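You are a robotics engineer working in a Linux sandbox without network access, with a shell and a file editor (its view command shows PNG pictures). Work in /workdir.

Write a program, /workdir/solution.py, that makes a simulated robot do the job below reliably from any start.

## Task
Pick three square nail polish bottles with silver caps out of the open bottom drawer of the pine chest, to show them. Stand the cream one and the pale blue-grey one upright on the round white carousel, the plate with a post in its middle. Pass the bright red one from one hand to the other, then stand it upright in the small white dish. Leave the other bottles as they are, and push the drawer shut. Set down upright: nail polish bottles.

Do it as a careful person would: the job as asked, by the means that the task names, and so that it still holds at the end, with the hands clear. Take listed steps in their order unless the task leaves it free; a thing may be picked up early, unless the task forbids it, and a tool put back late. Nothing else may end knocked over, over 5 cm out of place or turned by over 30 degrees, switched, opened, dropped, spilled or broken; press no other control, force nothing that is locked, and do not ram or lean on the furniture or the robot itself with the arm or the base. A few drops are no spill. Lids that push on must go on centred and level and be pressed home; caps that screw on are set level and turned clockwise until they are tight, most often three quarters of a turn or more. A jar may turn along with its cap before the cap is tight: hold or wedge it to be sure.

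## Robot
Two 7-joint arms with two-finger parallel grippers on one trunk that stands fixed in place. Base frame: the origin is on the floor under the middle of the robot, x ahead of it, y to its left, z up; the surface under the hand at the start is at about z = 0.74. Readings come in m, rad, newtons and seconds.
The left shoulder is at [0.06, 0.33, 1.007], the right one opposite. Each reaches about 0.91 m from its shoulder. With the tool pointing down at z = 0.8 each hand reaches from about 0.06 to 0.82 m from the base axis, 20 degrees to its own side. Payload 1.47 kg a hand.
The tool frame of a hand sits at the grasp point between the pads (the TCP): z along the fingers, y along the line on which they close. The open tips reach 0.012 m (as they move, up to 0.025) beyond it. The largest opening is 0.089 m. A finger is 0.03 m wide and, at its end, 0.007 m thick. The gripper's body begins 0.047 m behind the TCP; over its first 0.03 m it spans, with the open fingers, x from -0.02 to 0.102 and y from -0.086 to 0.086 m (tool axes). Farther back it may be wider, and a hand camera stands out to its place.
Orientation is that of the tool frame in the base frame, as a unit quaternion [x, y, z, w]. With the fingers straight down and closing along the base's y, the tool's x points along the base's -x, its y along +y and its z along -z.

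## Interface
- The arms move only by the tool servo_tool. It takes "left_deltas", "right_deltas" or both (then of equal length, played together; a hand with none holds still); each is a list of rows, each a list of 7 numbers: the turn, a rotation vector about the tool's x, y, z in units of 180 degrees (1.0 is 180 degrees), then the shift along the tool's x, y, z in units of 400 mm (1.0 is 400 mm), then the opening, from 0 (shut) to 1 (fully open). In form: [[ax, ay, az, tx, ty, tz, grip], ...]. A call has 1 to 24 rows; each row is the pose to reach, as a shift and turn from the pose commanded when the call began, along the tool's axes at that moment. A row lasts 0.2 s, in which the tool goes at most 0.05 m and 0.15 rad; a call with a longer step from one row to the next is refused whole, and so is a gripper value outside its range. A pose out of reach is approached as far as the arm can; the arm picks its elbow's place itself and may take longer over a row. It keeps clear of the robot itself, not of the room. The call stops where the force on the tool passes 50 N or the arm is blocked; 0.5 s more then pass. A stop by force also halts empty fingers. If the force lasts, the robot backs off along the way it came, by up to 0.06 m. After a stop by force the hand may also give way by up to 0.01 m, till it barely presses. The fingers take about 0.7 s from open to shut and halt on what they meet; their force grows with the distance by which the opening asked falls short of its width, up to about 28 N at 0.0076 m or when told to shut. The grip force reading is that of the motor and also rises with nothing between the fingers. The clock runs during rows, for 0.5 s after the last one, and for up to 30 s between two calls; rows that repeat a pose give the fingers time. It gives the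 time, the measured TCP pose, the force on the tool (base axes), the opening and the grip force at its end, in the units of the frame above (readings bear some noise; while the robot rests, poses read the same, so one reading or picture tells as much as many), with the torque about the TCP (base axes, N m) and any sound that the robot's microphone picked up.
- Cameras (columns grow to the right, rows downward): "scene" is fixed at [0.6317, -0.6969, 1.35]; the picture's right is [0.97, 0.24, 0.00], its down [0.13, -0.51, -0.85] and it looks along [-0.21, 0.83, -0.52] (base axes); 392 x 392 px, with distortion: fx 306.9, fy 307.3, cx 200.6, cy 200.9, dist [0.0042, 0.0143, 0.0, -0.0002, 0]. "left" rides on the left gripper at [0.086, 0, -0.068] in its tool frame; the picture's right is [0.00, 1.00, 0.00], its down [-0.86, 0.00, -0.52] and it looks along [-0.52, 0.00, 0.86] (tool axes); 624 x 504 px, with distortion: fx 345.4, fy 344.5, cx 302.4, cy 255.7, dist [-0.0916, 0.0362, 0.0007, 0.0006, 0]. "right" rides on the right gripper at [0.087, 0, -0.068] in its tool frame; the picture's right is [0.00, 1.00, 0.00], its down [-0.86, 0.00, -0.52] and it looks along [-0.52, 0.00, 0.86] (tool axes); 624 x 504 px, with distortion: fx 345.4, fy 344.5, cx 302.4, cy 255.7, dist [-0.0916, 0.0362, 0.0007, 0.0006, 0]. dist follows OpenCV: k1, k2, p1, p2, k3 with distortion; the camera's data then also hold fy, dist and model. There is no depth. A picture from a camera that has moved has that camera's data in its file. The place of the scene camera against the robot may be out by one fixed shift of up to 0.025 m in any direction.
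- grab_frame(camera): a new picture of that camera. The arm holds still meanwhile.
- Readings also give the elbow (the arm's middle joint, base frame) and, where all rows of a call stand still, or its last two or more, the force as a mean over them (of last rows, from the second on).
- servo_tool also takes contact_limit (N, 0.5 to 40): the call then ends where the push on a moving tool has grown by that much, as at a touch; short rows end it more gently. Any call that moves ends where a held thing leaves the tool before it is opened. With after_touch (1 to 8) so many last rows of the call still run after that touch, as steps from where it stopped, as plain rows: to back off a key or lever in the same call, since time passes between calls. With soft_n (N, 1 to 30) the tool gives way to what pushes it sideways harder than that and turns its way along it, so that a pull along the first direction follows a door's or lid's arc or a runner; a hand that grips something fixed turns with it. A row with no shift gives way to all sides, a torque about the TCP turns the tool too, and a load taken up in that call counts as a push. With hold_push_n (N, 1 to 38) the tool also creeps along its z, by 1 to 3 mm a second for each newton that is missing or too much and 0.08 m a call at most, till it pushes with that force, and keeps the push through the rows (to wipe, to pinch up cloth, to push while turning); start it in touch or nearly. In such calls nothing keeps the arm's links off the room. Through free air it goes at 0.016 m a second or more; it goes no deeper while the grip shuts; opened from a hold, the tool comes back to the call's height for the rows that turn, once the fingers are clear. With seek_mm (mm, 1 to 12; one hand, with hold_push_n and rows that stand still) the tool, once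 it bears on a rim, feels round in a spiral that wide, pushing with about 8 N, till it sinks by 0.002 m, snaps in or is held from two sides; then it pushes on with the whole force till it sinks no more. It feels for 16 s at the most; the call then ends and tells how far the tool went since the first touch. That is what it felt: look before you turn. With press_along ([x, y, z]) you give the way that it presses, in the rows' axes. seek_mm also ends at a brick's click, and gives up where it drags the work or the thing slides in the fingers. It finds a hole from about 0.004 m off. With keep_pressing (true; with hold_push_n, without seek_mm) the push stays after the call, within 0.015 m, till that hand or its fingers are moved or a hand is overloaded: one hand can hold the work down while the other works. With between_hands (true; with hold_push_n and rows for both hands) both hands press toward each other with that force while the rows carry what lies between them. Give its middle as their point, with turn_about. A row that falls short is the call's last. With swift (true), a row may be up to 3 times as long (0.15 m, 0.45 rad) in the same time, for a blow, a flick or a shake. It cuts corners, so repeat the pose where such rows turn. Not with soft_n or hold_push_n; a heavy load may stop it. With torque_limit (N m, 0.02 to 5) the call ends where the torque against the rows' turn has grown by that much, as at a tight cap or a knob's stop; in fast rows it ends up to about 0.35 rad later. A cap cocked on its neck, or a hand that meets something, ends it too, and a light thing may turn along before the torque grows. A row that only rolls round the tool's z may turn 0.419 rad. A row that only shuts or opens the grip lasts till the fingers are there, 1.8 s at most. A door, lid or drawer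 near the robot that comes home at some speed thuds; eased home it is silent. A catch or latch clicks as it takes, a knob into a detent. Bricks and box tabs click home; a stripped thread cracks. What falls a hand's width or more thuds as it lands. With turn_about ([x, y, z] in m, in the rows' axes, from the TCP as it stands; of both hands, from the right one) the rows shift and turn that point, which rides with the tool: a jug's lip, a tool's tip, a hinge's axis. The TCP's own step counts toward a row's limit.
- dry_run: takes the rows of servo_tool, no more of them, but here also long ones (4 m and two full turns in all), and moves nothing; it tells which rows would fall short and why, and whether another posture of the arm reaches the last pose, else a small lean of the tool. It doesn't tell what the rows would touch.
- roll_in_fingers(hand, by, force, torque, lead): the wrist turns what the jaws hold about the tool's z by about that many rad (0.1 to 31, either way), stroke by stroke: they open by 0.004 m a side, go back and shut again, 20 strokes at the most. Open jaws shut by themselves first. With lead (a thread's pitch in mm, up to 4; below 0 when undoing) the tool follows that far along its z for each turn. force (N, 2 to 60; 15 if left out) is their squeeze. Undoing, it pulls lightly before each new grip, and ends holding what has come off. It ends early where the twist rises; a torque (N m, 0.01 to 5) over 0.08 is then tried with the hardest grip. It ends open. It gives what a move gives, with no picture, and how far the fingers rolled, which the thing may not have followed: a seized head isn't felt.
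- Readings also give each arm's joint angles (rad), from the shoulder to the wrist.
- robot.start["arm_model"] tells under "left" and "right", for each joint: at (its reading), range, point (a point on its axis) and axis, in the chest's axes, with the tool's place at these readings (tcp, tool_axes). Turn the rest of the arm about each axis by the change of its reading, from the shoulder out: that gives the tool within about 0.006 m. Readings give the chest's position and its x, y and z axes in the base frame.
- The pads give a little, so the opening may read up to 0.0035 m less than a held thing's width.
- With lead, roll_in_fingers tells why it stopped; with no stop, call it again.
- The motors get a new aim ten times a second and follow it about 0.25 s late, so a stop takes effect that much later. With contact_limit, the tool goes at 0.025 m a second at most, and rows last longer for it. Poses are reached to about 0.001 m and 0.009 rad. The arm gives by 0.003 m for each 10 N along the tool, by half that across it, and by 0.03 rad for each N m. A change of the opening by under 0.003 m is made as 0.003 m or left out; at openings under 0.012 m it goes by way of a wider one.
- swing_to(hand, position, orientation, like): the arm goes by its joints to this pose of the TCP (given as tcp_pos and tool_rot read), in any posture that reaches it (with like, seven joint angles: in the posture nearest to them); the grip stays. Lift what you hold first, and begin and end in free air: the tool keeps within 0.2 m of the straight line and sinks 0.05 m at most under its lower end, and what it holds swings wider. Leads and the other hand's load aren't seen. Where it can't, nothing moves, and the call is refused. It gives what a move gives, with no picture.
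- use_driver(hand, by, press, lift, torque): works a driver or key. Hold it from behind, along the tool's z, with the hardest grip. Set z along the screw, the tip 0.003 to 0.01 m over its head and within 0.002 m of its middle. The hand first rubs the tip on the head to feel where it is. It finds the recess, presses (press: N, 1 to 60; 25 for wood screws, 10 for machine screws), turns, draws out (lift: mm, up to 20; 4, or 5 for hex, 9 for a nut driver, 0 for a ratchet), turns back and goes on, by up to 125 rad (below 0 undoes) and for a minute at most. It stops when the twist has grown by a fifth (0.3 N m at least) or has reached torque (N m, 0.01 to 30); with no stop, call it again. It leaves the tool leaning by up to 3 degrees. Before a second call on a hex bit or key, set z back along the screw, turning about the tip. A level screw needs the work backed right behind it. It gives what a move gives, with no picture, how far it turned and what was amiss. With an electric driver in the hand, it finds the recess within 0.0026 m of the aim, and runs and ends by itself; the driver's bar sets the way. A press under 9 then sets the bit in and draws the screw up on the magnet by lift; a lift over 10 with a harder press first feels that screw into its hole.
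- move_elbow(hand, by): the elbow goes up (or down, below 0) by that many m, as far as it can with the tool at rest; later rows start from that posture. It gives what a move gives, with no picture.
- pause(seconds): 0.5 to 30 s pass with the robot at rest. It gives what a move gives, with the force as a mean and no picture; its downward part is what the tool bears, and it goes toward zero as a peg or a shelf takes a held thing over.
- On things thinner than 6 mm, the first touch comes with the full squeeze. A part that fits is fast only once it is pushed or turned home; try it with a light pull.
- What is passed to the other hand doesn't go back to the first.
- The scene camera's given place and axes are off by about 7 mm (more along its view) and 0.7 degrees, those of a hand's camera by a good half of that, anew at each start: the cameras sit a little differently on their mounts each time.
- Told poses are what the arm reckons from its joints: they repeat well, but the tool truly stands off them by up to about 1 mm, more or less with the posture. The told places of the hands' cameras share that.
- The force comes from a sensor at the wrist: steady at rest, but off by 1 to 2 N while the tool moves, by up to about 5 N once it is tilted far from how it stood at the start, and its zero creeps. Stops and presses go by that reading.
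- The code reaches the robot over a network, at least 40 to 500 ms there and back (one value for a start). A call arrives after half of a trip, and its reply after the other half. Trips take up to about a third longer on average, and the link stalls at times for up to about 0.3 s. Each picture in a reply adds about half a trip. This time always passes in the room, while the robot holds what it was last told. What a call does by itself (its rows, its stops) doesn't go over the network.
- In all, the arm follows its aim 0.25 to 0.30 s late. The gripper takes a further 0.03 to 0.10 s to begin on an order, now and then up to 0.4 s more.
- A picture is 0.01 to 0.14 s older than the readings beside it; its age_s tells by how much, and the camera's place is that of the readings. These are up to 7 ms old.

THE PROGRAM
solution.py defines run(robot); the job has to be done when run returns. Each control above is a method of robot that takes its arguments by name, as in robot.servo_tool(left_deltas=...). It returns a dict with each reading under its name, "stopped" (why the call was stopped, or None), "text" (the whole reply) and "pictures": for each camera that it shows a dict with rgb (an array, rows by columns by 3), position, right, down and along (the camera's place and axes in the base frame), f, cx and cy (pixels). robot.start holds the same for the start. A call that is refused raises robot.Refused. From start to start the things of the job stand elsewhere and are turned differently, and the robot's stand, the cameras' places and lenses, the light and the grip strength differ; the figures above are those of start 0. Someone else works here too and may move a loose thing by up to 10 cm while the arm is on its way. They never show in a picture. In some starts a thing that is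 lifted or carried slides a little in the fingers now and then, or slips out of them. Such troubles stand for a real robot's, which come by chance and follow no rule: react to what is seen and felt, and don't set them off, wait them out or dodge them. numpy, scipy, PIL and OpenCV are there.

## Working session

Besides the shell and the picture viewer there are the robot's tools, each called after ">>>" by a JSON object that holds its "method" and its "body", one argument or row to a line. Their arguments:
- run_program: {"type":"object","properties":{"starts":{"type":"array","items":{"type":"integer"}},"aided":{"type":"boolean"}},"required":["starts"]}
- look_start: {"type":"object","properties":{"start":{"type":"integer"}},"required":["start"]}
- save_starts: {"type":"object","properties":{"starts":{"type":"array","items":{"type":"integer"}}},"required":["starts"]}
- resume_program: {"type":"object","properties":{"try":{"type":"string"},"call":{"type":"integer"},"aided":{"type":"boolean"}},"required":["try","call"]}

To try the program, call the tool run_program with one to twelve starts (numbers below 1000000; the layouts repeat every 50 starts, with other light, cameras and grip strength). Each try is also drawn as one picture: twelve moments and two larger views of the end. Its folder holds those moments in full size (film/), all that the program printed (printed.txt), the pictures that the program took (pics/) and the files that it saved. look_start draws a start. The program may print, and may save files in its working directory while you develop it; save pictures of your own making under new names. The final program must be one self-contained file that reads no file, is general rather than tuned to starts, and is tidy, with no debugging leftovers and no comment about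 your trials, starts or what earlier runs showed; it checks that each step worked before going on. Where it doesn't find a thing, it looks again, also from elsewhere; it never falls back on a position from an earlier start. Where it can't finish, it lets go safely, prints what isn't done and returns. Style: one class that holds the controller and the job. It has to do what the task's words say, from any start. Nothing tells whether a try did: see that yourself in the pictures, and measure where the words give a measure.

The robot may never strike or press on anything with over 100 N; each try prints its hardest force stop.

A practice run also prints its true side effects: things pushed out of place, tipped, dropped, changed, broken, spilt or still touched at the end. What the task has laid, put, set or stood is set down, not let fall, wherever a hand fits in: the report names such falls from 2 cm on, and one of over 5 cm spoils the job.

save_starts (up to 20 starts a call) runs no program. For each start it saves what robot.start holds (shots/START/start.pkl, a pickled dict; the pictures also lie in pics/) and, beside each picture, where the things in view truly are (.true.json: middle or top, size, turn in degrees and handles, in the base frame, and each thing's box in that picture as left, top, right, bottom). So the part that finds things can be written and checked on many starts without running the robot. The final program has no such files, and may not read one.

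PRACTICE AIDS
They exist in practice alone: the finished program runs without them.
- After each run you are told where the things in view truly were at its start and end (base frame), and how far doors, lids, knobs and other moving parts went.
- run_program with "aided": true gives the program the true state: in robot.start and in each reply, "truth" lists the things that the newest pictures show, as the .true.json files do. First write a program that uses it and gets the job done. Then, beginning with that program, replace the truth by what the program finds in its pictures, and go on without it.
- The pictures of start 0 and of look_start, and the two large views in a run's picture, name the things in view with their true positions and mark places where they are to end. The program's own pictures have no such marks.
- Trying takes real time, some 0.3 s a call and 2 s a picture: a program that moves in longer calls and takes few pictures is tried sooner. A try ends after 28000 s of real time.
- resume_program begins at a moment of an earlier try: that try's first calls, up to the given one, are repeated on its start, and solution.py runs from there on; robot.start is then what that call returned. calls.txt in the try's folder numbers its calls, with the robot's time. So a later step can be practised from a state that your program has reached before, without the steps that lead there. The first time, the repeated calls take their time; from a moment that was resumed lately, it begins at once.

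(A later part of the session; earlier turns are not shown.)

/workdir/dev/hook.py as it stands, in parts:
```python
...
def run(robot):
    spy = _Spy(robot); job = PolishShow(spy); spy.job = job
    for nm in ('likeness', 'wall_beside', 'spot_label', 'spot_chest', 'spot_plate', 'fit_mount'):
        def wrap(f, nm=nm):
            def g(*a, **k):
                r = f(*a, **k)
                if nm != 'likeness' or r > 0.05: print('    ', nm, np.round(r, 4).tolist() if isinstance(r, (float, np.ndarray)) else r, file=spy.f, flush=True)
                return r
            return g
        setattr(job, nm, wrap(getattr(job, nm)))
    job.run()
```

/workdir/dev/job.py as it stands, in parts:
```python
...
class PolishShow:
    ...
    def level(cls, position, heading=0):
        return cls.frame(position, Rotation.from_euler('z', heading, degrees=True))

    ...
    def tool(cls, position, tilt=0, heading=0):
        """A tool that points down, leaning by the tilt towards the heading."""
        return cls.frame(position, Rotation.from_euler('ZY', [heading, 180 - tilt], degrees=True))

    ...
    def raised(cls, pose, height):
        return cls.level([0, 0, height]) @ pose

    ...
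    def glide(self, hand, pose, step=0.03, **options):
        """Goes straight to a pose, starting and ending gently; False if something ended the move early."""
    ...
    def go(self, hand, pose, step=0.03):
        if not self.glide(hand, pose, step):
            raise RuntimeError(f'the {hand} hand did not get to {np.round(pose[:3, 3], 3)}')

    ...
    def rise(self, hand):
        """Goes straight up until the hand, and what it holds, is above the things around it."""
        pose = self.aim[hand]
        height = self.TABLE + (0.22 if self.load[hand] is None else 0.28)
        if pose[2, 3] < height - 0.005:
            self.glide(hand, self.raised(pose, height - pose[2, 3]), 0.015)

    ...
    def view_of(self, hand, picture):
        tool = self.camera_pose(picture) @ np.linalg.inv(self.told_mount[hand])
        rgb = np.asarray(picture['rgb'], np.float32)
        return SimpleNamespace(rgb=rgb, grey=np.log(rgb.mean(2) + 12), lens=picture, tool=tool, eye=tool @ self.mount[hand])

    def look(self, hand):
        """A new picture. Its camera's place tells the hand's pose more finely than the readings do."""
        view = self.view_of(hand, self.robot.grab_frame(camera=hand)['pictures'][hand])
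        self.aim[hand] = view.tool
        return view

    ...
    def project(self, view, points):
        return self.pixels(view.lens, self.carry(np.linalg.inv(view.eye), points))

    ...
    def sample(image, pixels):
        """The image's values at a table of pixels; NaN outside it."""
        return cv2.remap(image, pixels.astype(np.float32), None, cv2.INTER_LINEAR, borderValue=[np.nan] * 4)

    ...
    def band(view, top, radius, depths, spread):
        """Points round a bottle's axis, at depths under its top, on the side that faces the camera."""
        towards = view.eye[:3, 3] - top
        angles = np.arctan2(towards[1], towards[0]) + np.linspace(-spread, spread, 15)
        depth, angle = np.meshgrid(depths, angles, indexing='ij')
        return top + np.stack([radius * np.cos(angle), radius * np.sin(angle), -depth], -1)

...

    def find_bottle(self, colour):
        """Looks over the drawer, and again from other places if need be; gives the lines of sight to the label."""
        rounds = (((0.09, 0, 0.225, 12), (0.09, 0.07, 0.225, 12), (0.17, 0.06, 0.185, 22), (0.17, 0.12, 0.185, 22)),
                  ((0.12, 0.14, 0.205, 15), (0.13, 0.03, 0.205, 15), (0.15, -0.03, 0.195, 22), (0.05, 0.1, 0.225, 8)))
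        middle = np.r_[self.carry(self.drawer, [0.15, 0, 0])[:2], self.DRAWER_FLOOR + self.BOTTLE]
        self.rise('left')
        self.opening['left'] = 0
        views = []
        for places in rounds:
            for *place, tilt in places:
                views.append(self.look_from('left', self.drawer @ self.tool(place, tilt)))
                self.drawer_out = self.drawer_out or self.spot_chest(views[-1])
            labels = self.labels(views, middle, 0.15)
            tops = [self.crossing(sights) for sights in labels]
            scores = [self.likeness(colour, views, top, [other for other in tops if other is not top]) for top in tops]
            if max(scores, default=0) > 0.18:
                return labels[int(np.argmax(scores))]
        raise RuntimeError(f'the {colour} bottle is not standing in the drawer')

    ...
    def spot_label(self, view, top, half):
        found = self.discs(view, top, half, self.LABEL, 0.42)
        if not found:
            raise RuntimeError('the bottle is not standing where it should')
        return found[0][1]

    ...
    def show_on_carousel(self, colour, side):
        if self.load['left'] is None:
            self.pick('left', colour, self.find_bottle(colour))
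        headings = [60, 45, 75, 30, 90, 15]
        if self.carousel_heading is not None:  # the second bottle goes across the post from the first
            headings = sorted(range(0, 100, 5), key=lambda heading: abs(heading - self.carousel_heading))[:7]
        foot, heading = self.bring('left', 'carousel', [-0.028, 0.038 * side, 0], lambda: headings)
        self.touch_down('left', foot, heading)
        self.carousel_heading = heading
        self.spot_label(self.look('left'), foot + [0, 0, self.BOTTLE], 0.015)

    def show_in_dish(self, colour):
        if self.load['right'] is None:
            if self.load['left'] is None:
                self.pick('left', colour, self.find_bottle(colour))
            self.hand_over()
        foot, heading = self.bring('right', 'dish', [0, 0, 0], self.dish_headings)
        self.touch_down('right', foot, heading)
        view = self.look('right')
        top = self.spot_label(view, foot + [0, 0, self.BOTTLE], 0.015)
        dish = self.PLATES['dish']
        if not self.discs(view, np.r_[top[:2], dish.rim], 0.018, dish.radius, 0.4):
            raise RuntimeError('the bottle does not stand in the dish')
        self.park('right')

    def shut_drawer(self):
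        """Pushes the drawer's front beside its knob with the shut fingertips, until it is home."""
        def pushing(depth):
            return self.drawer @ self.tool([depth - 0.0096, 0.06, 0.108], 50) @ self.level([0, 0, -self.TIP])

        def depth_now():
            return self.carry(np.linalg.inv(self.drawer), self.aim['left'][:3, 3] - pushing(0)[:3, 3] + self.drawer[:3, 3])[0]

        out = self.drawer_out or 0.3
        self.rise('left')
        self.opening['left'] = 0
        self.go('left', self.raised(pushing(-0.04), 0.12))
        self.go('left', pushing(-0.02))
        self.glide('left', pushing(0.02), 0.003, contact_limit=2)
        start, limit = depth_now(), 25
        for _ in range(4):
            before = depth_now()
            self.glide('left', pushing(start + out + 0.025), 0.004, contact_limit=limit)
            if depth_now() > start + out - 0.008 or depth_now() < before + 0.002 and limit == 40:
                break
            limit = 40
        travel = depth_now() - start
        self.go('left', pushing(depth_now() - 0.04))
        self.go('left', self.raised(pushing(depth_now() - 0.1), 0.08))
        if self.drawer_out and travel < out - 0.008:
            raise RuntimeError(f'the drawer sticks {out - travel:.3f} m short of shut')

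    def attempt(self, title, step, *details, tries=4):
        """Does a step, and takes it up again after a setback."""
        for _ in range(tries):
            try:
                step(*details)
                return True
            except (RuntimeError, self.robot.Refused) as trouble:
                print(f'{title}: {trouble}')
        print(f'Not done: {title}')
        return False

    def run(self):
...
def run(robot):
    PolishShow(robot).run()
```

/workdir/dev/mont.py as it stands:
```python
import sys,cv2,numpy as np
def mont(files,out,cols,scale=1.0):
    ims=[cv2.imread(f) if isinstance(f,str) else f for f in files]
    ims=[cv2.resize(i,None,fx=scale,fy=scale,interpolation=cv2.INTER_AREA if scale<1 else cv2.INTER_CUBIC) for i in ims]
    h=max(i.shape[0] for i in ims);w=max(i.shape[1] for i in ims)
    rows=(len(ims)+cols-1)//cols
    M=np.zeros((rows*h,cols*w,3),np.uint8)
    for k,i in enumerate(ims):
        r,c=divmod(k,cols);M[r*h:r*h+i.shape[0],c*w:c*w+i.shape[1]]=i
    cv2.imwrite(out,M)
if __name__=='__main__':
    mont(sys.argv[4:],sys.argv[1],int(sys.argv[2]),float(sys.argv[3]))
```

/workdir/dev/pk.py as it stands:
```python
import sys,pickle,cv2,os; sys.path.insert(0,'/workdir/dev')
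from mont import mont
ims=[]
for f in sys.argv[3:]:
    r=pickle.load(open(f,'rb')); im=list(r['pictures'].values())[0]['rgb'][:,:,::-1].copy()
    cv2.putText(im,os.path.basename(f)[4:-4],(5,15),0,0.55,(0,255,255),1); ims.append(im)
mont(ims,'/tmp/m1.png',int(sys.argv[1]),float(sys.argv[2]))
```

```bash
cd /workdir; python3 dev/pk.py 3 0.85 runs/009_start16/look11_* runs/009_start16/look43_* runs/009_start16/look53_* runs/009_start11/look*show_*; grep -v "look [0-9]* find_bottle" runs/009_start16/log.txt | grep -v find_bottle | cut -c1-190 | head -120
```

```text
  0.9 jaws/wake r [0.3792, -0.0969, 1.1243] F [0.0, 0.1, -0.1] w 0.0887  q [0.8, -0.3, -0.2, 1.9, -0.0, 1.5, -2.5] 
  2.3 wake/survey r [0.3397, -0.2008, 1.0502] F [0.1, -0.3, 0.1] w 0.0887  q [0.5, -0.2, -0.2, 2.0, 0.1, 1.8, -2.8] 
  3.2 wake/survey r [0.3401, -0.2005, 1.0505] F [0.0, 0.2, 0.2] w 0.0887  q [0.5, -0.2, -0.2, 2.0, 0.1, 1.8, -2.8] 
  look 1 wake
     fit_mount True
  4.8 jaws/wake l [0.4272, 0.3282, 1.0626] F [0.0, -0.1, 0.0] w 0.0887  q [-1.0, -0.6, 0.7, 2.1, 0.4, 1.5, 2.8] 
 11.8 wake/survey l [0.3398, 0.1995, 1.0504] F [0.0, 0.1, 0.5] w 0.0887  q [0.6, -0.2, -0.3, 2.0, 0.2, 1.8, -2.7] 
 12.8 wake/survey l [0.3398, 0.1997, 1.0505] F [-0.2, 0.0, 0.7] w 0.0887  q [0.6, -0.2, -0.3, 2.0, 0.2, 1.8, -2.7] 
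  look 2 wake
     fit_mount True
     spot_plate [0.3565, 0.0204, 0.764]
 16.0 park/survey r [0.3405, -0.2504, 1.0693] F [0.0, -0.5, 0.1] w 0.0887  q [0.5, -0.7, -0.1, 2.4, -0.1, 1.4, -2.9] 
     spot_plate [0.3586, 0.2483, 0.776]
 19.5 find_drawer/survey l [0.3602, 0.031, 1.099] F [0.1, 0.2, 0.0] w 0.0  q [0.7, -0.3, 0.1, 2.0, -0.1, 1.3, -2.3] 
  look 3 find_drawer
     spot_chest 0.254
     likeness 0.8568
 33.5 pick/show_on_carousel l [0.7093, 0.1733, 0.9632] F [0.3, 0.0, -0.2] w 0.026  q [0.4, 0.4, -0.1, 1.7, -0.1, 0.6, -2.8] 
 34.6 pick/show_on_carousel l [0.7098, 0.1744, 0.9387] F [0.4, 0.0, -0.2] w 0.026  q [0.4, 0.4, -0.1, 1.7, -0.1, 0.6, -2.8] 
  look 8 pick
     spot_label [0.7172, 0.1736, 0.8738]
     likeness 0.6739
     spot_label [0.717, 0.1735, 0.874]
     wall_beside (array([0., 1., 0.]), np.float64(0.027656413331600883))
 36.2 jaws/reach_round l [0.7097, 0.1742, 0.9386] F [0.5, 0.1, -0.2] w 0.0348  q [0.4, 0.4, -0.1, 1.7, -0.1, 0.6, -2.8] 
 37.3 jaws/reach_round l [0.7097, 0.1742, 0.9386] F [0.3, 0.1, -0.2] w 0.0248  q [0.4, 0.4, -0.1, 1.7, -0.1, 0.6, -2.8] 
 38.3 reach_round/pick l [0.7114, 0.1725, 0.9201] F [0.2, -0.4, -0.3] w 0.0248  q [0.4, 0.5, -0.1, 1.7, -0.1, 0.5, -2.8] 
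  look 9 reach_round
     spot_label [0.7172, 0.1735, 0.874]
 41.7 reach_round/pick l [0.7111, 0.1735, 0.8838] F [0.4, 0.0, -0.1] w 0.0248  q [0.4, 0.5, -0.2, 1.8, -0.1, 0.5, -2.8] 
 42.9 jaws/pick l [0.7111, 0.1733, 0.8838] F [0.5, 0.1, -0.2] w 0.0185  q [0.4, 0.5, -0.2, 1.8, -0.1, 0.5, -2.8] 
 46.4 pick/show_on_carousel l [0.711, 0.1732, 0.9693] F [0.2, 0.3, -0.7] w 0.0185  q [0.4, 0.4, -0.1, 1.7, -0.1, 0.7, -2.8] 
 48.6 pick/show_on_carousel l [0.6608, 0.1729, 1.0338] F [0.1, 0.0, -0.4] w 0.0185  q [0.4, 0.2, -0.1, 1.8, -0.1, 0.8, -2.8] 
 53.1 bring/show_on_carousel l [0.3089, 0.2374, 1.0325] F [0.3, -0.2, -1.0] w 0.0185  q [0.5, -0.8, 0.2, 2.5, -0.3, 1.4, -1.4] 
 56.1 bring/show_on_carousel l [0.3097, 0.2371, 0.8704] F [-0.1, -0.1, -0.7] w 0.0185  q [0.5, -0.6, 0.2, 2.9, -0.4, 0.9, -1.2] 
  look 10 bring
 60.0 touch_down/show_on_carousel l [0.3097, 0.2368, 0.8406] F [0.0, 0.1, 0.4] w 0.0185 TOUCH q [0.4, -0.5, 0.2, 2.9, -0.5, 0.8, -1.1] 
 61.2 jaws/touch_down l [0.3098, 0.2367, 0.8406] F [0.0, -0.2, 0.0] w 0.036  q [0.4, -0.5, 0.2, 2.9, -0.5, 0.8, -1.1] 
 63.4 touch_down/show_on_carousel l [0.3098, 0.237, 0.8957] F [0.0, -0.2, -0.2] w 0.036  q [0.5, -0.6, 0.2, 2.8, -0.4, 1.0, -1.2] 
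  look 11 show_on_carousel
     likeness 0.7922
149.1 pick/show_on_carousel l [0.7444, 0.1654, 0.9682] F [0.6, -0.2, -0.1] w 0.026  q [0.3, 0.5, 0.0, 1.5, -0.2, 0.7, -2.8] 
150.1 pick/show_on_carousel l [0.7445, 0.166, 0.9433] F [0.6, 0.3, 0.3] w 0.026  q [0.3, 0.5, -0.0, 1.5, -0.2, 0.6, -2.8] 
  look 40 pick
     spot_label [0.7516, 0.1651, 0.8778]
     likeness 0.6754
     spot_label [0.7515, 0.1651, 0.8779]
     wall_beside (array([0., 1., 0.]), np.float64(0.03599795288200589))
151.6 reach_round/pick l [0.7447, 0.166, 0.9235] F [0.4, -0.1, -0.2] w 0.026  q [0.3, 0.6, -0.0, 1.6, -0.2, 0.6, -2.8] 
  look 41 reach_round
     spot_label [0.7511, 0.1656, 0.8779]
154.9 reach_round/pick l [0.7448, 0.1655, 0.8873] F [0.3, -0.1, -0.1] w 0.026  q [0.3, 0.6, -0.0, 1.6, -0.2, 0.5, -2.7] 
156.1 jaws/pick l [0.7447, 0.1655, 0.8875] F [0.5, -0.1, 0.1] w 0.0185  q [0.3, 0.6, -0.0, 1.6, -0.2, 0.5, -2.7] 
159.5 pick/show_on_carousel l [0.7455, 0.1654, 0.9721] F [0.9, 0.0, -0.7] w 0.0185  q [0.3, 0.5, 0.0, 1.5, -0.2, 0.7, -2.8] 
161.8 pick/show_on_carousel l [0.6953, 0.1654, 1.0371] F [0.6, 0.2, -0.7] w 0.0185  q [0.3, 0.3, 0.0, 1.6, -0.2, 0.8, -2.8] 
165.9 bring/show_on_carousel l [0.3743, 0.1989, 1.0368] F [0.5, -0.4, -1.0] w 0.0185  q [0.5, -0.5, 0.2, 2.3, -0.4, 1.3, -1.4] 
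168.8 bring/show_on_carousel l [0.3745, 0.199, 0.8711] F [0.1, -0.2, -0.8] w 0.0185  q [0.4, -0.3, 0.2, 2.6, -0.5, 0.9, -1.1] 
  look 42 bring
172.4 touch_down/show_on_carousel l [0.3751, 0.1988, 0.8442] F [0.4, -0.2, 0.2] w 0.0185 TOUCH q [0.4, -0.2, 0.2, 2.6, -0.6, 0.8, -1.0] 
173.6 jaws/touch_down l [0.375, 0.1987, 0.8442] F [0.1, -0.4, -0.1] w 0.036  q [0.4, -0.2, 0.2, 2.6, -0.6, 0.8, -1.0] 
175.8 touch_down/show_on_carousel l [0.3741, 0.1995, 0.8985] F [0.3, -0.2, -0.1] w 0.036  q [0.4, -0.3, 0.2, 2.6, -0.5, 1.0, -1.2] 
  look 43 show_on_carousel
     spot_label [0.3806, 0.2082, 0.832]
     likeness 0.4233
     likeness 0.0512
193.3 pick/show_in_dish l [0.7318, 0.1249, 0.9676] F [0.3, -0.2, -0.2] w 0.026  q [0.3, 0.5, 0.1, 1.5, -0.2, 0.7, -2.7] 
195.0 pick/show_in_dish l [0.7321, 0.1248, 0.9433] F [0.8, 0.2, 0.0] w 0.026  q [0.3, 0.5, 0.0, 1.5, -0.2, 0.7, -2.7] 
  look 48 pick
     spot_label [0.7382, 0.1238, 0.8777]
     likeness 0.3902
     spot_label [0.7381, 0.1238, 0.8777]
     wall_beside (array([0., 1., 0.]), np.float64(0.07717379313996472))
197.2 reach_round/pick l [0.7321, 0.1243, 0.9211] F [0.5, -0.1, 0.1] w 0.026  q [0.3, 0.6, 0.0, 1.5, -0.2, 0.6, -2.7] 
  look 49 reach_round
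     spot_label [0.7379, 0.1241, 0.8777]
200.6 reach_round/pick l [0.7312, 0.1237, 0.8874] F [0.6, 0.0, -0.1] w 0.026  q [0.3, 0.6, 0.0, 1.6, -0.3, 0.6, -2.6] 
201.8 jaws/pick l [0.7312, 0.1237, 0.8874] F [0.5, 0.0, 0.1] w 0.0187  q [0.3, 0.6, 0.0, 1.6, -0.3, 0.6, -2.6] 
205.2 pick/show_in_dish l [0.7313, 0.1242, 0.9725] F [0.4, 0.1, -0.8] w 0.0187  q [0.3, 0.5, 0.0, 1.5, -0.2, 0.8, -2.7] 
207.3 pick/show_in_dish l [0.6811, 0.1235, 1.037] F [0.7, 0.0, -0.8] w 0.0185  q [0.3, 0.3, 0.1, 1.6, -0.2, 0.8, -2.7] 
211.1 hand_over/show_in_dish l [0.3648, -0.0643, 1.0332] F [0.6, 0.4, -0.5] w 0.0185  q [0.6, -0.2, 0.3, 2.3, 0.0, 0.7, -3.0] 
213.2 hand_over/show_in_dish l [0.3246, -0.0647, 0.9434] F [0.8, 0.3, -0.4] w 0.0185  q [0.6, -0.2, 0.4, 2.5, -0.0, 0.4, -2.9] 
217.0 hand_over/show_in_dish r [0.3781, -0.1176, 0.9319] F [-0.2, -0.2, 0.3] w 0.06  q [0.4, 0.2, -0.3, 2.1, 0.8, 1.6, -2.5] 
  look 50 hand_over
  look 51 hand_over
221.9 hand_over/show_in_dish r [0.3375, -0.0766, 0.8916] F [-0.1, -0.2, 0.4] w 0.06  q [0.5, 0.1, -0.2, 2.3, 0.8, 1.4, -2.5] 
223.3 jaws/hand_over r [0.3377, -0.0768, 0.8917] F [0.2, -0.2, 0.6] w 0.0333  q [0.5, 0.1, -0.2, 2.3, 0.8, 1.4, -2.5] 
224.5 jaws/hand_over l [0.3247, -0.065, 0.9436] F [0.9, 0.4, 0.3] w 0.04  q [0.6, -0.2, 0.4, 2.5, -0.0, 0.4, -2.9] 
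226.7 hand_over/show_in_dish l [0.3038, -0.0433, 1.0068] F [0.6, 0.3, 0.1] w 0.04  q [0.7, -0.4, 0.3, 2.5, 0.1, 0.6, -3.0] 
230.1 park/hand_over l [0.3387, 0.2508, 1.0696] F [0.5, 0.1, 0.2] w 0.04  q [0.3, -0.7, 0.0, 2.4, -0.0, 1.4, -2.7] 
231.1 jaws/hand_over r [0.3373, -0.0767, 0.8913] F [0.1, -0.2, 0.4] w 0.0333  q [0.5, 0.1, -0.2, 2.3, 0.8, 1.4, -2.5] 
233.7 bring/show_in_dish r [0.3585, 0.0111, 0.8907] F [-0.2, -0.2, 0.4] w 0.0333  q [0.6, -0.0, -0.1, 2.5, 1.4, 0.9, -2.3] 
235.9 bring/show_in_dish r [0.3587, 0.0105, 0.8092] F [-0.4, -0.2, 0.5] w 0.0333  q [0.6, 0.2, -0.1, 2.5, 1.6, 0.9, -2.6] 
  look 52 bring
239.6 touch_down/show_in_dish r [0.3588, 0.0108, 0.7819] F [-0.5, -0.2, 1.0] w 0.0333 TOUCH q [0.6, 0.3, -0.1, 2.4, 1.7, 0.9, -2.7] 
240.8 jaws/touch_down r [0.3588, 0.0107, 0.7818] F [-0.5, -0.3, 0.9] w 0.0515  q [0.6, 0.3, -0.1, 2.4, 1.7, 0.9, -2.7] 
243.0 touch_down/show_in_dish r [0.3668, -0.0377, 0.816] F [-0.6, -0.1, 0.5] w 0.0515  q [0.5, 0.2, -0.1, 2.5, 1.5, 1.0, -2.6] 
  look 53 show_in_dish
     likeness 0.0628
     likeness 0.0681
     likeness 0.068
313.3 shut_drawer l [0.4577, 0.1128, 1.0219] F [1.0, 0.6, -0.2] w 0.0  q [0.1, -0.5, 0.5, 2.6, -0.7, 0.3, -1.9] 
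315.7 shut_drawer l [0.4768, 0.1129, 0.9014] F [0.9, 0.4, 0.1] w 0.0  q [-0.9, -0.8, 1.3, 2.6, -1.1, -0.3, -1.3] 
318.6 shut_drawer/<module> l [0.4995, 0.112, 0.9019] F [0.6, 0.4, -0.2] w 0.0 TOUCH q [-1.1, -0.7, 1.4, 2.6, -1.1, -0.3, -1.3] 
324.2 shut_drawer/<module> l [0.5883, 0.1123, 0.9022] F [-9.6, 0.8, 3.7] w 0.0  q [-1.5, -0.7, 1.7, 2.3, -1.1, -0.3, -1.4] 
329.9 shut_drawer/<module> l [0.6833, 0.112, 0.902] F [-10.3, 2.0, 3.9] w 0.0  q [-2.1, -0.6, 2.3, 2.0, -1.1, -0.1, -1.5] 
334.9 shut_drawer/<module> l [0.7525, 0.1123, 0.9027] F [-6.7, 1.7, 3.7] w 0.0 TOUCH q [-2.5, -0.6, 2.7, 1.7, -0.9, 0.0, -1.8] ['heard: thud']
336.5 shut_drawer l [0.7133, 0.1119, 0.8991] F [0.9, 0.7, -0.1] w 0.0  q [-2.2, -0.6, 2.4, 1.9, -1.0, -0.1, -1.6] 
338.7 shut_drawer l [0.6136, 0.1127, 0.9772] F [0.9, 0.2, -0.4] w 0.0  q [-1.8, -0.2, 2.1, 2.2, -1.3, 0.2, -1.6] 
342.0 park l [0.3409, 0.2509, 1.0653] F [0.3, -0.2, 0.1] w 0.0  q [-1.9, 0.9, 2.6, 2.4, -0.5, 1.6, -2.1] 
345.2 rise/park r [0.3676, -0.0381, 0.9602] F [-0.3, -0.3, 0.3] w 0.0515  q [0.5, -0.2, -0.1, 2.5, 1.2, 1.0, -2.1] 
349.8 park r [0.3403, -0.2504, 1.0697] F [0.2, -0.4, 0.2] w 0.0515  q [0.5, -0.7, -0.2, 2.4, -0.1, 1.4, -2.9] 
```

View /tmp/m1.png

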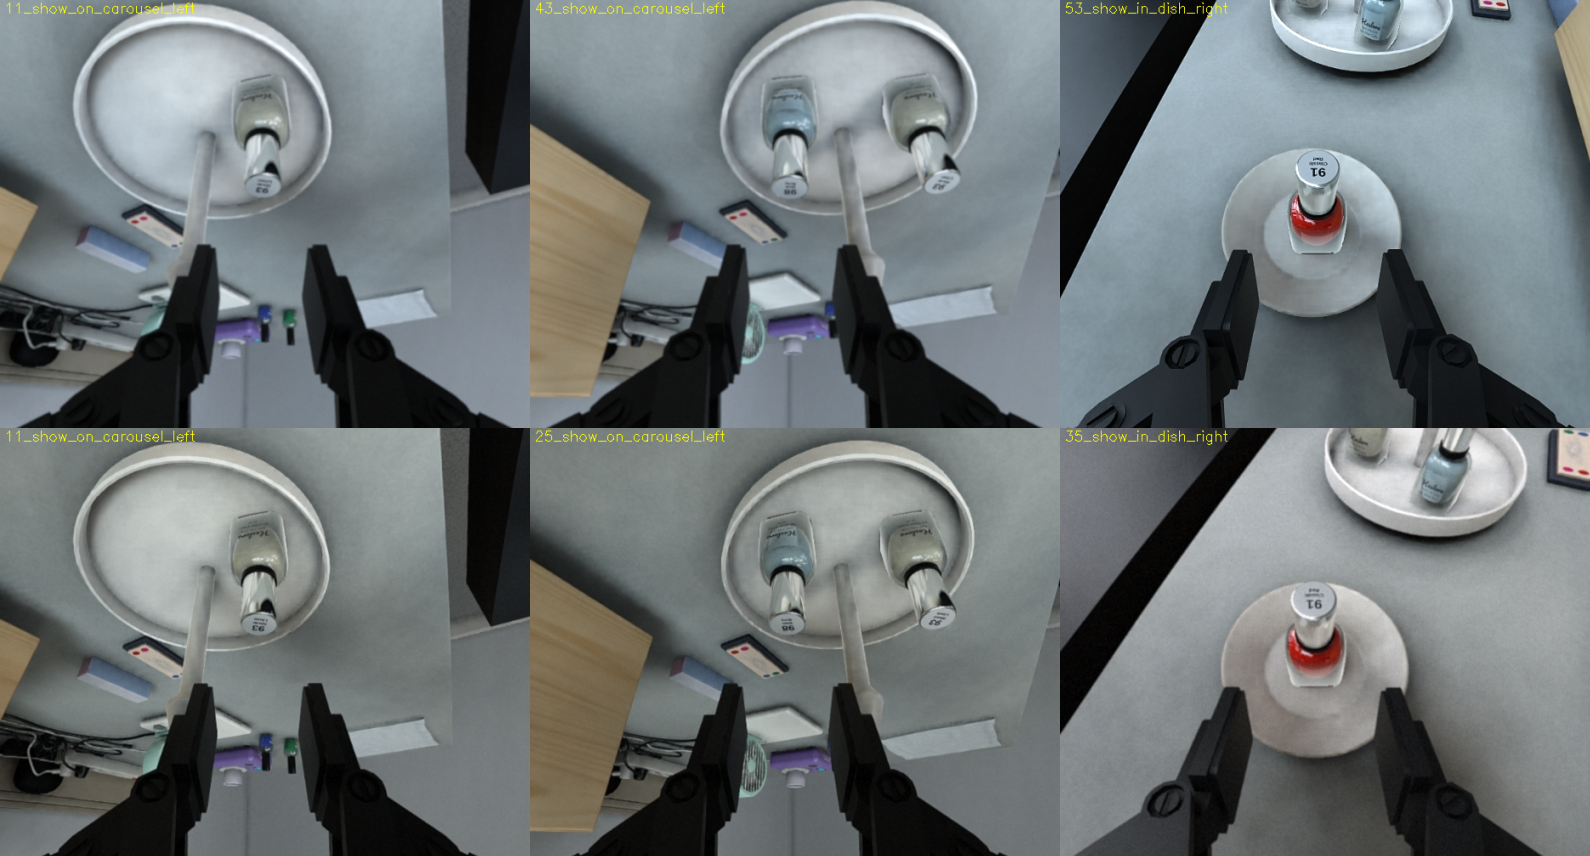

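```bash
cd /workdir/dev; cat > lk.py <<'E'
import sys,pickle,glob,importlib,numpy as np,cv2
sys.path.insert(0,'/workdir/dev')
import job
from types import SimpleNamespace
def load(f):
    r=pickle.load(open(f,'rb')); hand=list(r['pictures'])[0]
    j=job.PolishShow.__new__(job.PolishShow); j.told_mount=r['told']; j.mount=r['mount']; j.drawer=r['drawer']
    return j,j.view_of(hand,r['pictures'][hand]),r
E
cat > t1.py <<'E'
from lk import *
np.set_printoptions(precision=2,suppress=True,linewidth=200)
for f in sorted(glob.glob('../runs/009*/look*show_*')):
    j,v,r=load(f)
    print(f)
    for t in r['truth']:
        if 'polish' in t['name'] or 'bottle' in t['name']: print('  ',{k:t[k] for k in t if k!='box'})
    break
E
python3 t1.py
```

```text
../runs/009_start11/look11_show_on_carousel_left.pkl
   {'name': 'nail polish bottle', 'centre': [0.312, 0.241, 0.784], 'size': [0.033, 0.031, 0.051], 'yaw': -18.0, 'tilt': 0, 'foot_top_z': [0.758, 0.81]}
   {'name': 'polish carousel', 'top': [0.36, 0.25, 0.758], 'size': [0.114, 0.114], 'yaw': -90.0}
   {'name': 'nail polish bottle', 'centre': [0.752, 0.166, 0.828], 'size': [0.033, 0.031, 0.053], 'yaw': -84.0, 'tilt': 0, 'foot_top_z': [0.801, 0.854]}
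   {'name': 'nail polish bottle', 'centre': [0.739, 0.125, 0.828], 'size': [0.033, 0.031, 0.053], 'yaw': -90.0, 'tilt': 0, 'foot_top_z': [0.801, 0.854]}
   {'name': 'nail polish bottle', 'centre': [0.575, 0.144, 0.827], 'size': [0.026, 0.026, 0.05], 'yaw': -94.0, 'tilt': 0, 'foot_top_z': [0.802, 0.851]}
   {'name': 'nail polish bottle', 'centre': [0.573, 0.111, 0.827], 'size': [0.026, 0.026, 0.05], 'yaw': -94.0, 'tilt': 0, 'foot_top_z': [0.802, 0.851]}
   {'name': 'nail polish bottle', 'centre': [0.602, 0.175, 0.827], 'size': [0.026, 0.026, 0.05], 'yaw': -94.0, 'tilt': 0, 'foot_top_z': [0.802, 0.852]}
```

```bash
cd /workdir/dev; cat > t1.py <<'E'
from lk import *
np.set_printoptions(precision=1,suppress=True,linewidth=220)
deps=np.arange(0.02,0.046,0.001)
print(deps*1000)
for f in sorted(glob.glob('../runs/009*/look*show_*')):
    j,v,r=load(f)
    for t in r['truth']:
        if t['name']=='nail polish bottle' and t['centre'][2]<0.8:
            top=np.r_[t['centre'][:2],t['foot_top_z'][0]+0.074]
            g=j.sample(v.grey,j.project(v,j.band(v,top,0.01,deps,0.8)))
            print(f[8:32],np.round(top*1000),g.mean(1))
E
python3 t1.py
```

```text
[20. 21. 22. 23. 24. 25. 26. 27. 28. 29. 30. 31. 32. 33. 34. 35. 36. 37. 38. 39. 40. 41. 42. 43. 44. 45.]
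009_start11/look11_show_ [312. 241. 832.] [5.1 5.1 5.1 5.  4.9 4.7 4.2 3.6 3.4 3.4 3.5 4.1 4.7 4.9 5.  5.1 5.2 5.1 5.1 5.1 5.1 5.  5.  5.  5.  5. ]
009_start11/look25_show_ [312. 241. 832.] [5.2 5.2 5.1 5.1 5.1 4.9 4.2 3.2 3.2 3.1 3.2 4.1 4.7 4.9 5.  5.1 5.1 5.1 5.  5.  5.  5.  5.  4.9 4.9 4.9]
009_start11/look25_show_ [379. 204. 832.] [4.9 4.9 4.7 4.6 4.3 3.9 3.5 3.4 3.5 3.8 4.2 4.6 4.8 4.9 5.  5.  5.  4.9 4.9 4.9 4.9 4.9 4.8 4.8 4.7 4.7]
009_start11/look35_show_ [312. 241. 832.] [nan nan nan nan nan nan nan nan nan nan nan nan nan nan nan nan nan nan nan nan nan nan nan nan nan nan]
009_start11/look35_show_ [379. 204. 832.] [5.2 5.2 5.2 5.2 5.2 5.2 5.1 4.4 3.5 3.2 3.2 3.4 4.  4.4 4.7 5.1 5.2 5.3 5.2 5.1 5.1 5.1 5.  5.  5.  5. ]
009_start11/look35_show_ [338.  43. 822.] [4.8 4.7 4.5 4.1 3.7 3.3 3.3 3.5 3.6 3.9 4.2 4.4 4.5 4.5 4.5 4.4 4.3 4.3 4.2 4.2 4.2 4.2 4.2 4.2 4.3 4.3]
009_start16/look11_show_ [311. 241. 832.] [5.2 5.2 5.2 5.1 4.9 4.7 4.1 3.5 3.4 3.5 4.  4.6 4.9 5.1 5.1 5.2 5.3 5.2 5.2 5.2 5.2 5.2 5.1 5.1 5.1 5.1]
009_start16/look43_show_ [311. 241. 832.] [5.3 5.3 5.2 5.2 5.2 5.1 5.  4.8 4.2 3.6 3.3 3.5 4.  4.5 4.8 5.  5.1 5.2 5.2 5.1 5.1 5.1 5.1 5.1 5.  5. ]
009_start16/look43_show_ [378. 205. 832.] [5.2 5.1 5.1 4.8 4.3 3.6 3.4 3.4 3.8 4.4 4.8 5.  5.  5.1 5.2 5.1 5.1 5.1 5.1 5.  5.  5.  5.  4.9 4.9 4.9]
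009_start16/look53_show_ [311. 241. 832.] [nan nan nan nan nan nan nan nan nan nan nan nan nan nan nan nan nan nan nan nan nan nan nan nan nan nan]
009_start16/look53_show_ [378. 205. 832.] [nan nan nan nan nan nan nan nan nan nan nan nan nan nan nan nan nan 5.2 5.1 5.1 5.1 5.1 5.  4.9 4.9 5. ]
009_start16/look53_show_ [357.  20. 822.] [4.6 4.3 3.5 2.9 3.1 3.5 3.6 3.6 4.1 4.4 4.5 4.5 4.5 4.3 4.3 4.2 4.2 4.2 4.1 4.1 4.1 4.2 4.2 4.3 4.3 4.3]
```

```bash
cd /workdir/dev; python3 - <<'E'
s=open('job.py').read()
s=s.replace('''    def find_bottle(self, colour):''','''    def spot_collar(self, view, top, half):
        """The top of a bottle that stands upright near the given top, by its black collar; None if there is none."""
        shifts = np.mgrid[-half:half:0.001, -half:half:0.001, 0:1].reshape(3, -1, 1).transpose(1, 2, 0)
        cap, collar, shoulder = (self.sample(view.grey, self.project(view, self.band(view, top, self.CAP, [depth], 0.9) + shifts))
                                 for depth in (0.023, 0.028, 0.034))
        contrast = np.nan_to_num(np.percentile(np.minimum(cap, shoulder) - collar, 30, axis=1))
        self.dbg = contrast.max()
        return top + shifts[contrast.argmax(), 0] if contrast.max() > 0.45 else None

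    def find_bottle(self, colour):''')
open('job.py','w').write(s)
E
cat > t1.py <<'E'
from lk import *
np.set_printoptions(precision=1,suppress=True,linewidth=220)
for f in sorted(glob.glob('../runs/009*/look*show_*')):
    j,v,r=load(f)
    for t in r['truth']:
        if t['name']=='nail polish bottle' and t['centre'][2]<0.8:
            top=np.r_[t['centre'][:2],t['foot_top_z'][0]+0.074]
            p=j.spot_collar(v,top,0.012); a=j.dbg
            fs=[]
            for d in ([0.03,0,0],[-0.03,0,0],[0,0.03,0],[0,-0.03,0]):
                j.spot_collar(v,top+d,0.012); fs.append(round(float(j.dbg),2))
            print(f[8:32],np.round(top*1000),None if p is None else (p-top)*1000,round(float(a),2),fs)
E
python3 t1.py
```

```text
009_start11/look11_show_ [312. 241. 832.] [-2.  1.  0.] 1.67 [-0.01, 0.0, 0.09, 0.04]
009_start11/look25_show_ [312. 241. 832.] [ 1. -1.  0.] 1.7 [0.0, -0.01, 0.24, 0.09]
009_start11/look25_show_ [379. 204. 832.] [-2.  2.  0.] 1.6 [-0.01, -0.01, 0.0, -0.0]
009_start11/look35_show_ [312. 241. 832.] None 0.0 [0.0, 0.0, 0.0, 0.0]
009_start11/look35_show_ [379. 204. 832.] [-2. -4.  0.] 1.88 [-0.04, 0.0, 0.0, 0.18]
009_start11/look35_show_ [338.  43. 822.] [-1.  1.  0.] 0.81 [-0.0, -0.01, 0.03, -0.01]
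009_start16/look11_show_ [311. 241. 832.] [1. 0. 0.] 1.5 [0.03, -0.0, 0.09, 0.04]
009_start16/look43_show_ [311. 241. 832.] [ 2. -2.  0.] 1.59 [-0.0, -0.01, 0.25, 0.11]
009_start16/look43_show_ [378. 205. 832.] [1. 1. 0.] 1.56 [-0.01, -0.01, 0.01, 0.11]
009_start16/look53_show_ [311. 241. 832.] None 0.0 [0.0, 0.0, 0.0, 0.0]
009_start16/look53_show_ [378. 205. 832.] None 0.0 [0.0, 0.0, 0.0, 0.06]
009_start16/look53_show_ [357.  20. 822.] [0. 2. 0.] 1.17 [-0.0, -0.01, -0.0, -0.0]
```

```bash
cd /workdir/dev; python3 - <<'E'
s=open('job.py').read()
a=s.index('    def shut_drawer(self):'); b=s.index('    def attempt(self')
s=s[:a]+'''    def shut_drawer(self):
        """Pushes the drawer's front beside its knob with the shut fingertips, and eases it home."""
        def pushing(depth):
            return self.drawer @ self.tool([depth - 0.0096, 0.06, 0.108], 50) @ self.level([0, 0, -self.TIP])

        def push(depth, step, force):
            self.glide('left', pushing(depth), step, contact_limit=force)
            return (self.aim['left'] - pushing(0))[:3, 3] @ self.drawer[:3, 0]

        self.rise('left')
        self.opening['left'] = 0
        self.go('left', self.raised(pushing(-0.04), 0.12))
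        self.go('left', pushing(-0.02))
        depth = push(0.02, 0.003, 2)
        home = depth + self.drawer_out
        for force in (22, 40, 40):
            if depth < home - 0.025:
                depth = push(home - 0.012, 0.005, force)
        for force in (14, 20, 30, 40):
            before, depth = depth, push(depth + 0.022, 0.001, force)
            if home - 0.008 < depth < before + 0.002:
                break
        self.go('left', pushing(depth - 0.04))
        self.go('left', self.raised(pushing(depth - 0.1), 0.08))
        if depth < home - 0.008:
            raise RuntimeError(f'the drawer sticks {home - depth:.3f} m short of shut')

'''+s[b:]
s=s.replace('''        self.spot_label(self.look('left'), foot + [0, 0, self.BOTTLE], 0.015)
''','''        if self.spot_collar(self.look('left'), foot + [0, 0, self.BOTTLE], 0.012) is None:
            print('not seen standing')
''')
s=s.replace('''        top = self.spot_label(view, foot + [0, 0, self.BOTTLE], 0.015)
        dish = self.PLATES['dish']
        if not self.discs(view, np.r_[top[:2], dish.rim], 0.018, dish.radius, 0.4):
            raise RuntimeError('the bottle does not stand in the dish')
''','''        top = self.spot_collar(view, foot + [0, 0, self.BOTTLE], 0.012)
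        dish = self.PLATES['dish']
        if top is None or not self.discs(view, np.r_[top[:2], dish.rim], 0.018, dish.radius, 0.4):
            print('the bottle does not stand in the dish')
''')
open('job.py','w').write(s)
h=open('hook.py').read()
h=h.replace("'spot_plate', 'fit_mount')","'spot_plate', 'fit_mount', 'spot_collar')")
h=h.replace("    job.run()","""    d0 = job.discs
    def discs(view, middle, half, radius, least):
        r = d0(view, middle, half, radius, least)
        if radius > 0.02 and half < 0.1:
            rr = d0(view, middle, half, radius, 0.05); print('     ring', radius, [(round(float(a), 2), np.round((b - middle) * 1000).tolist()) for a, b in rr], file=spy.f, flush=True)
        return r
    job.discs = discs
    job.run()""")
open('hook.py','w').write(h)
E
cat job.py hook.py > ../solution.py; python3 -c "import ast;ast.parse(open('../solution.py').read())"; df -h /workdir | tail -1; du -sh ../runs
```

```text
/dev/vda        252G  2.2G   80G   3% /
728M	../runs
```

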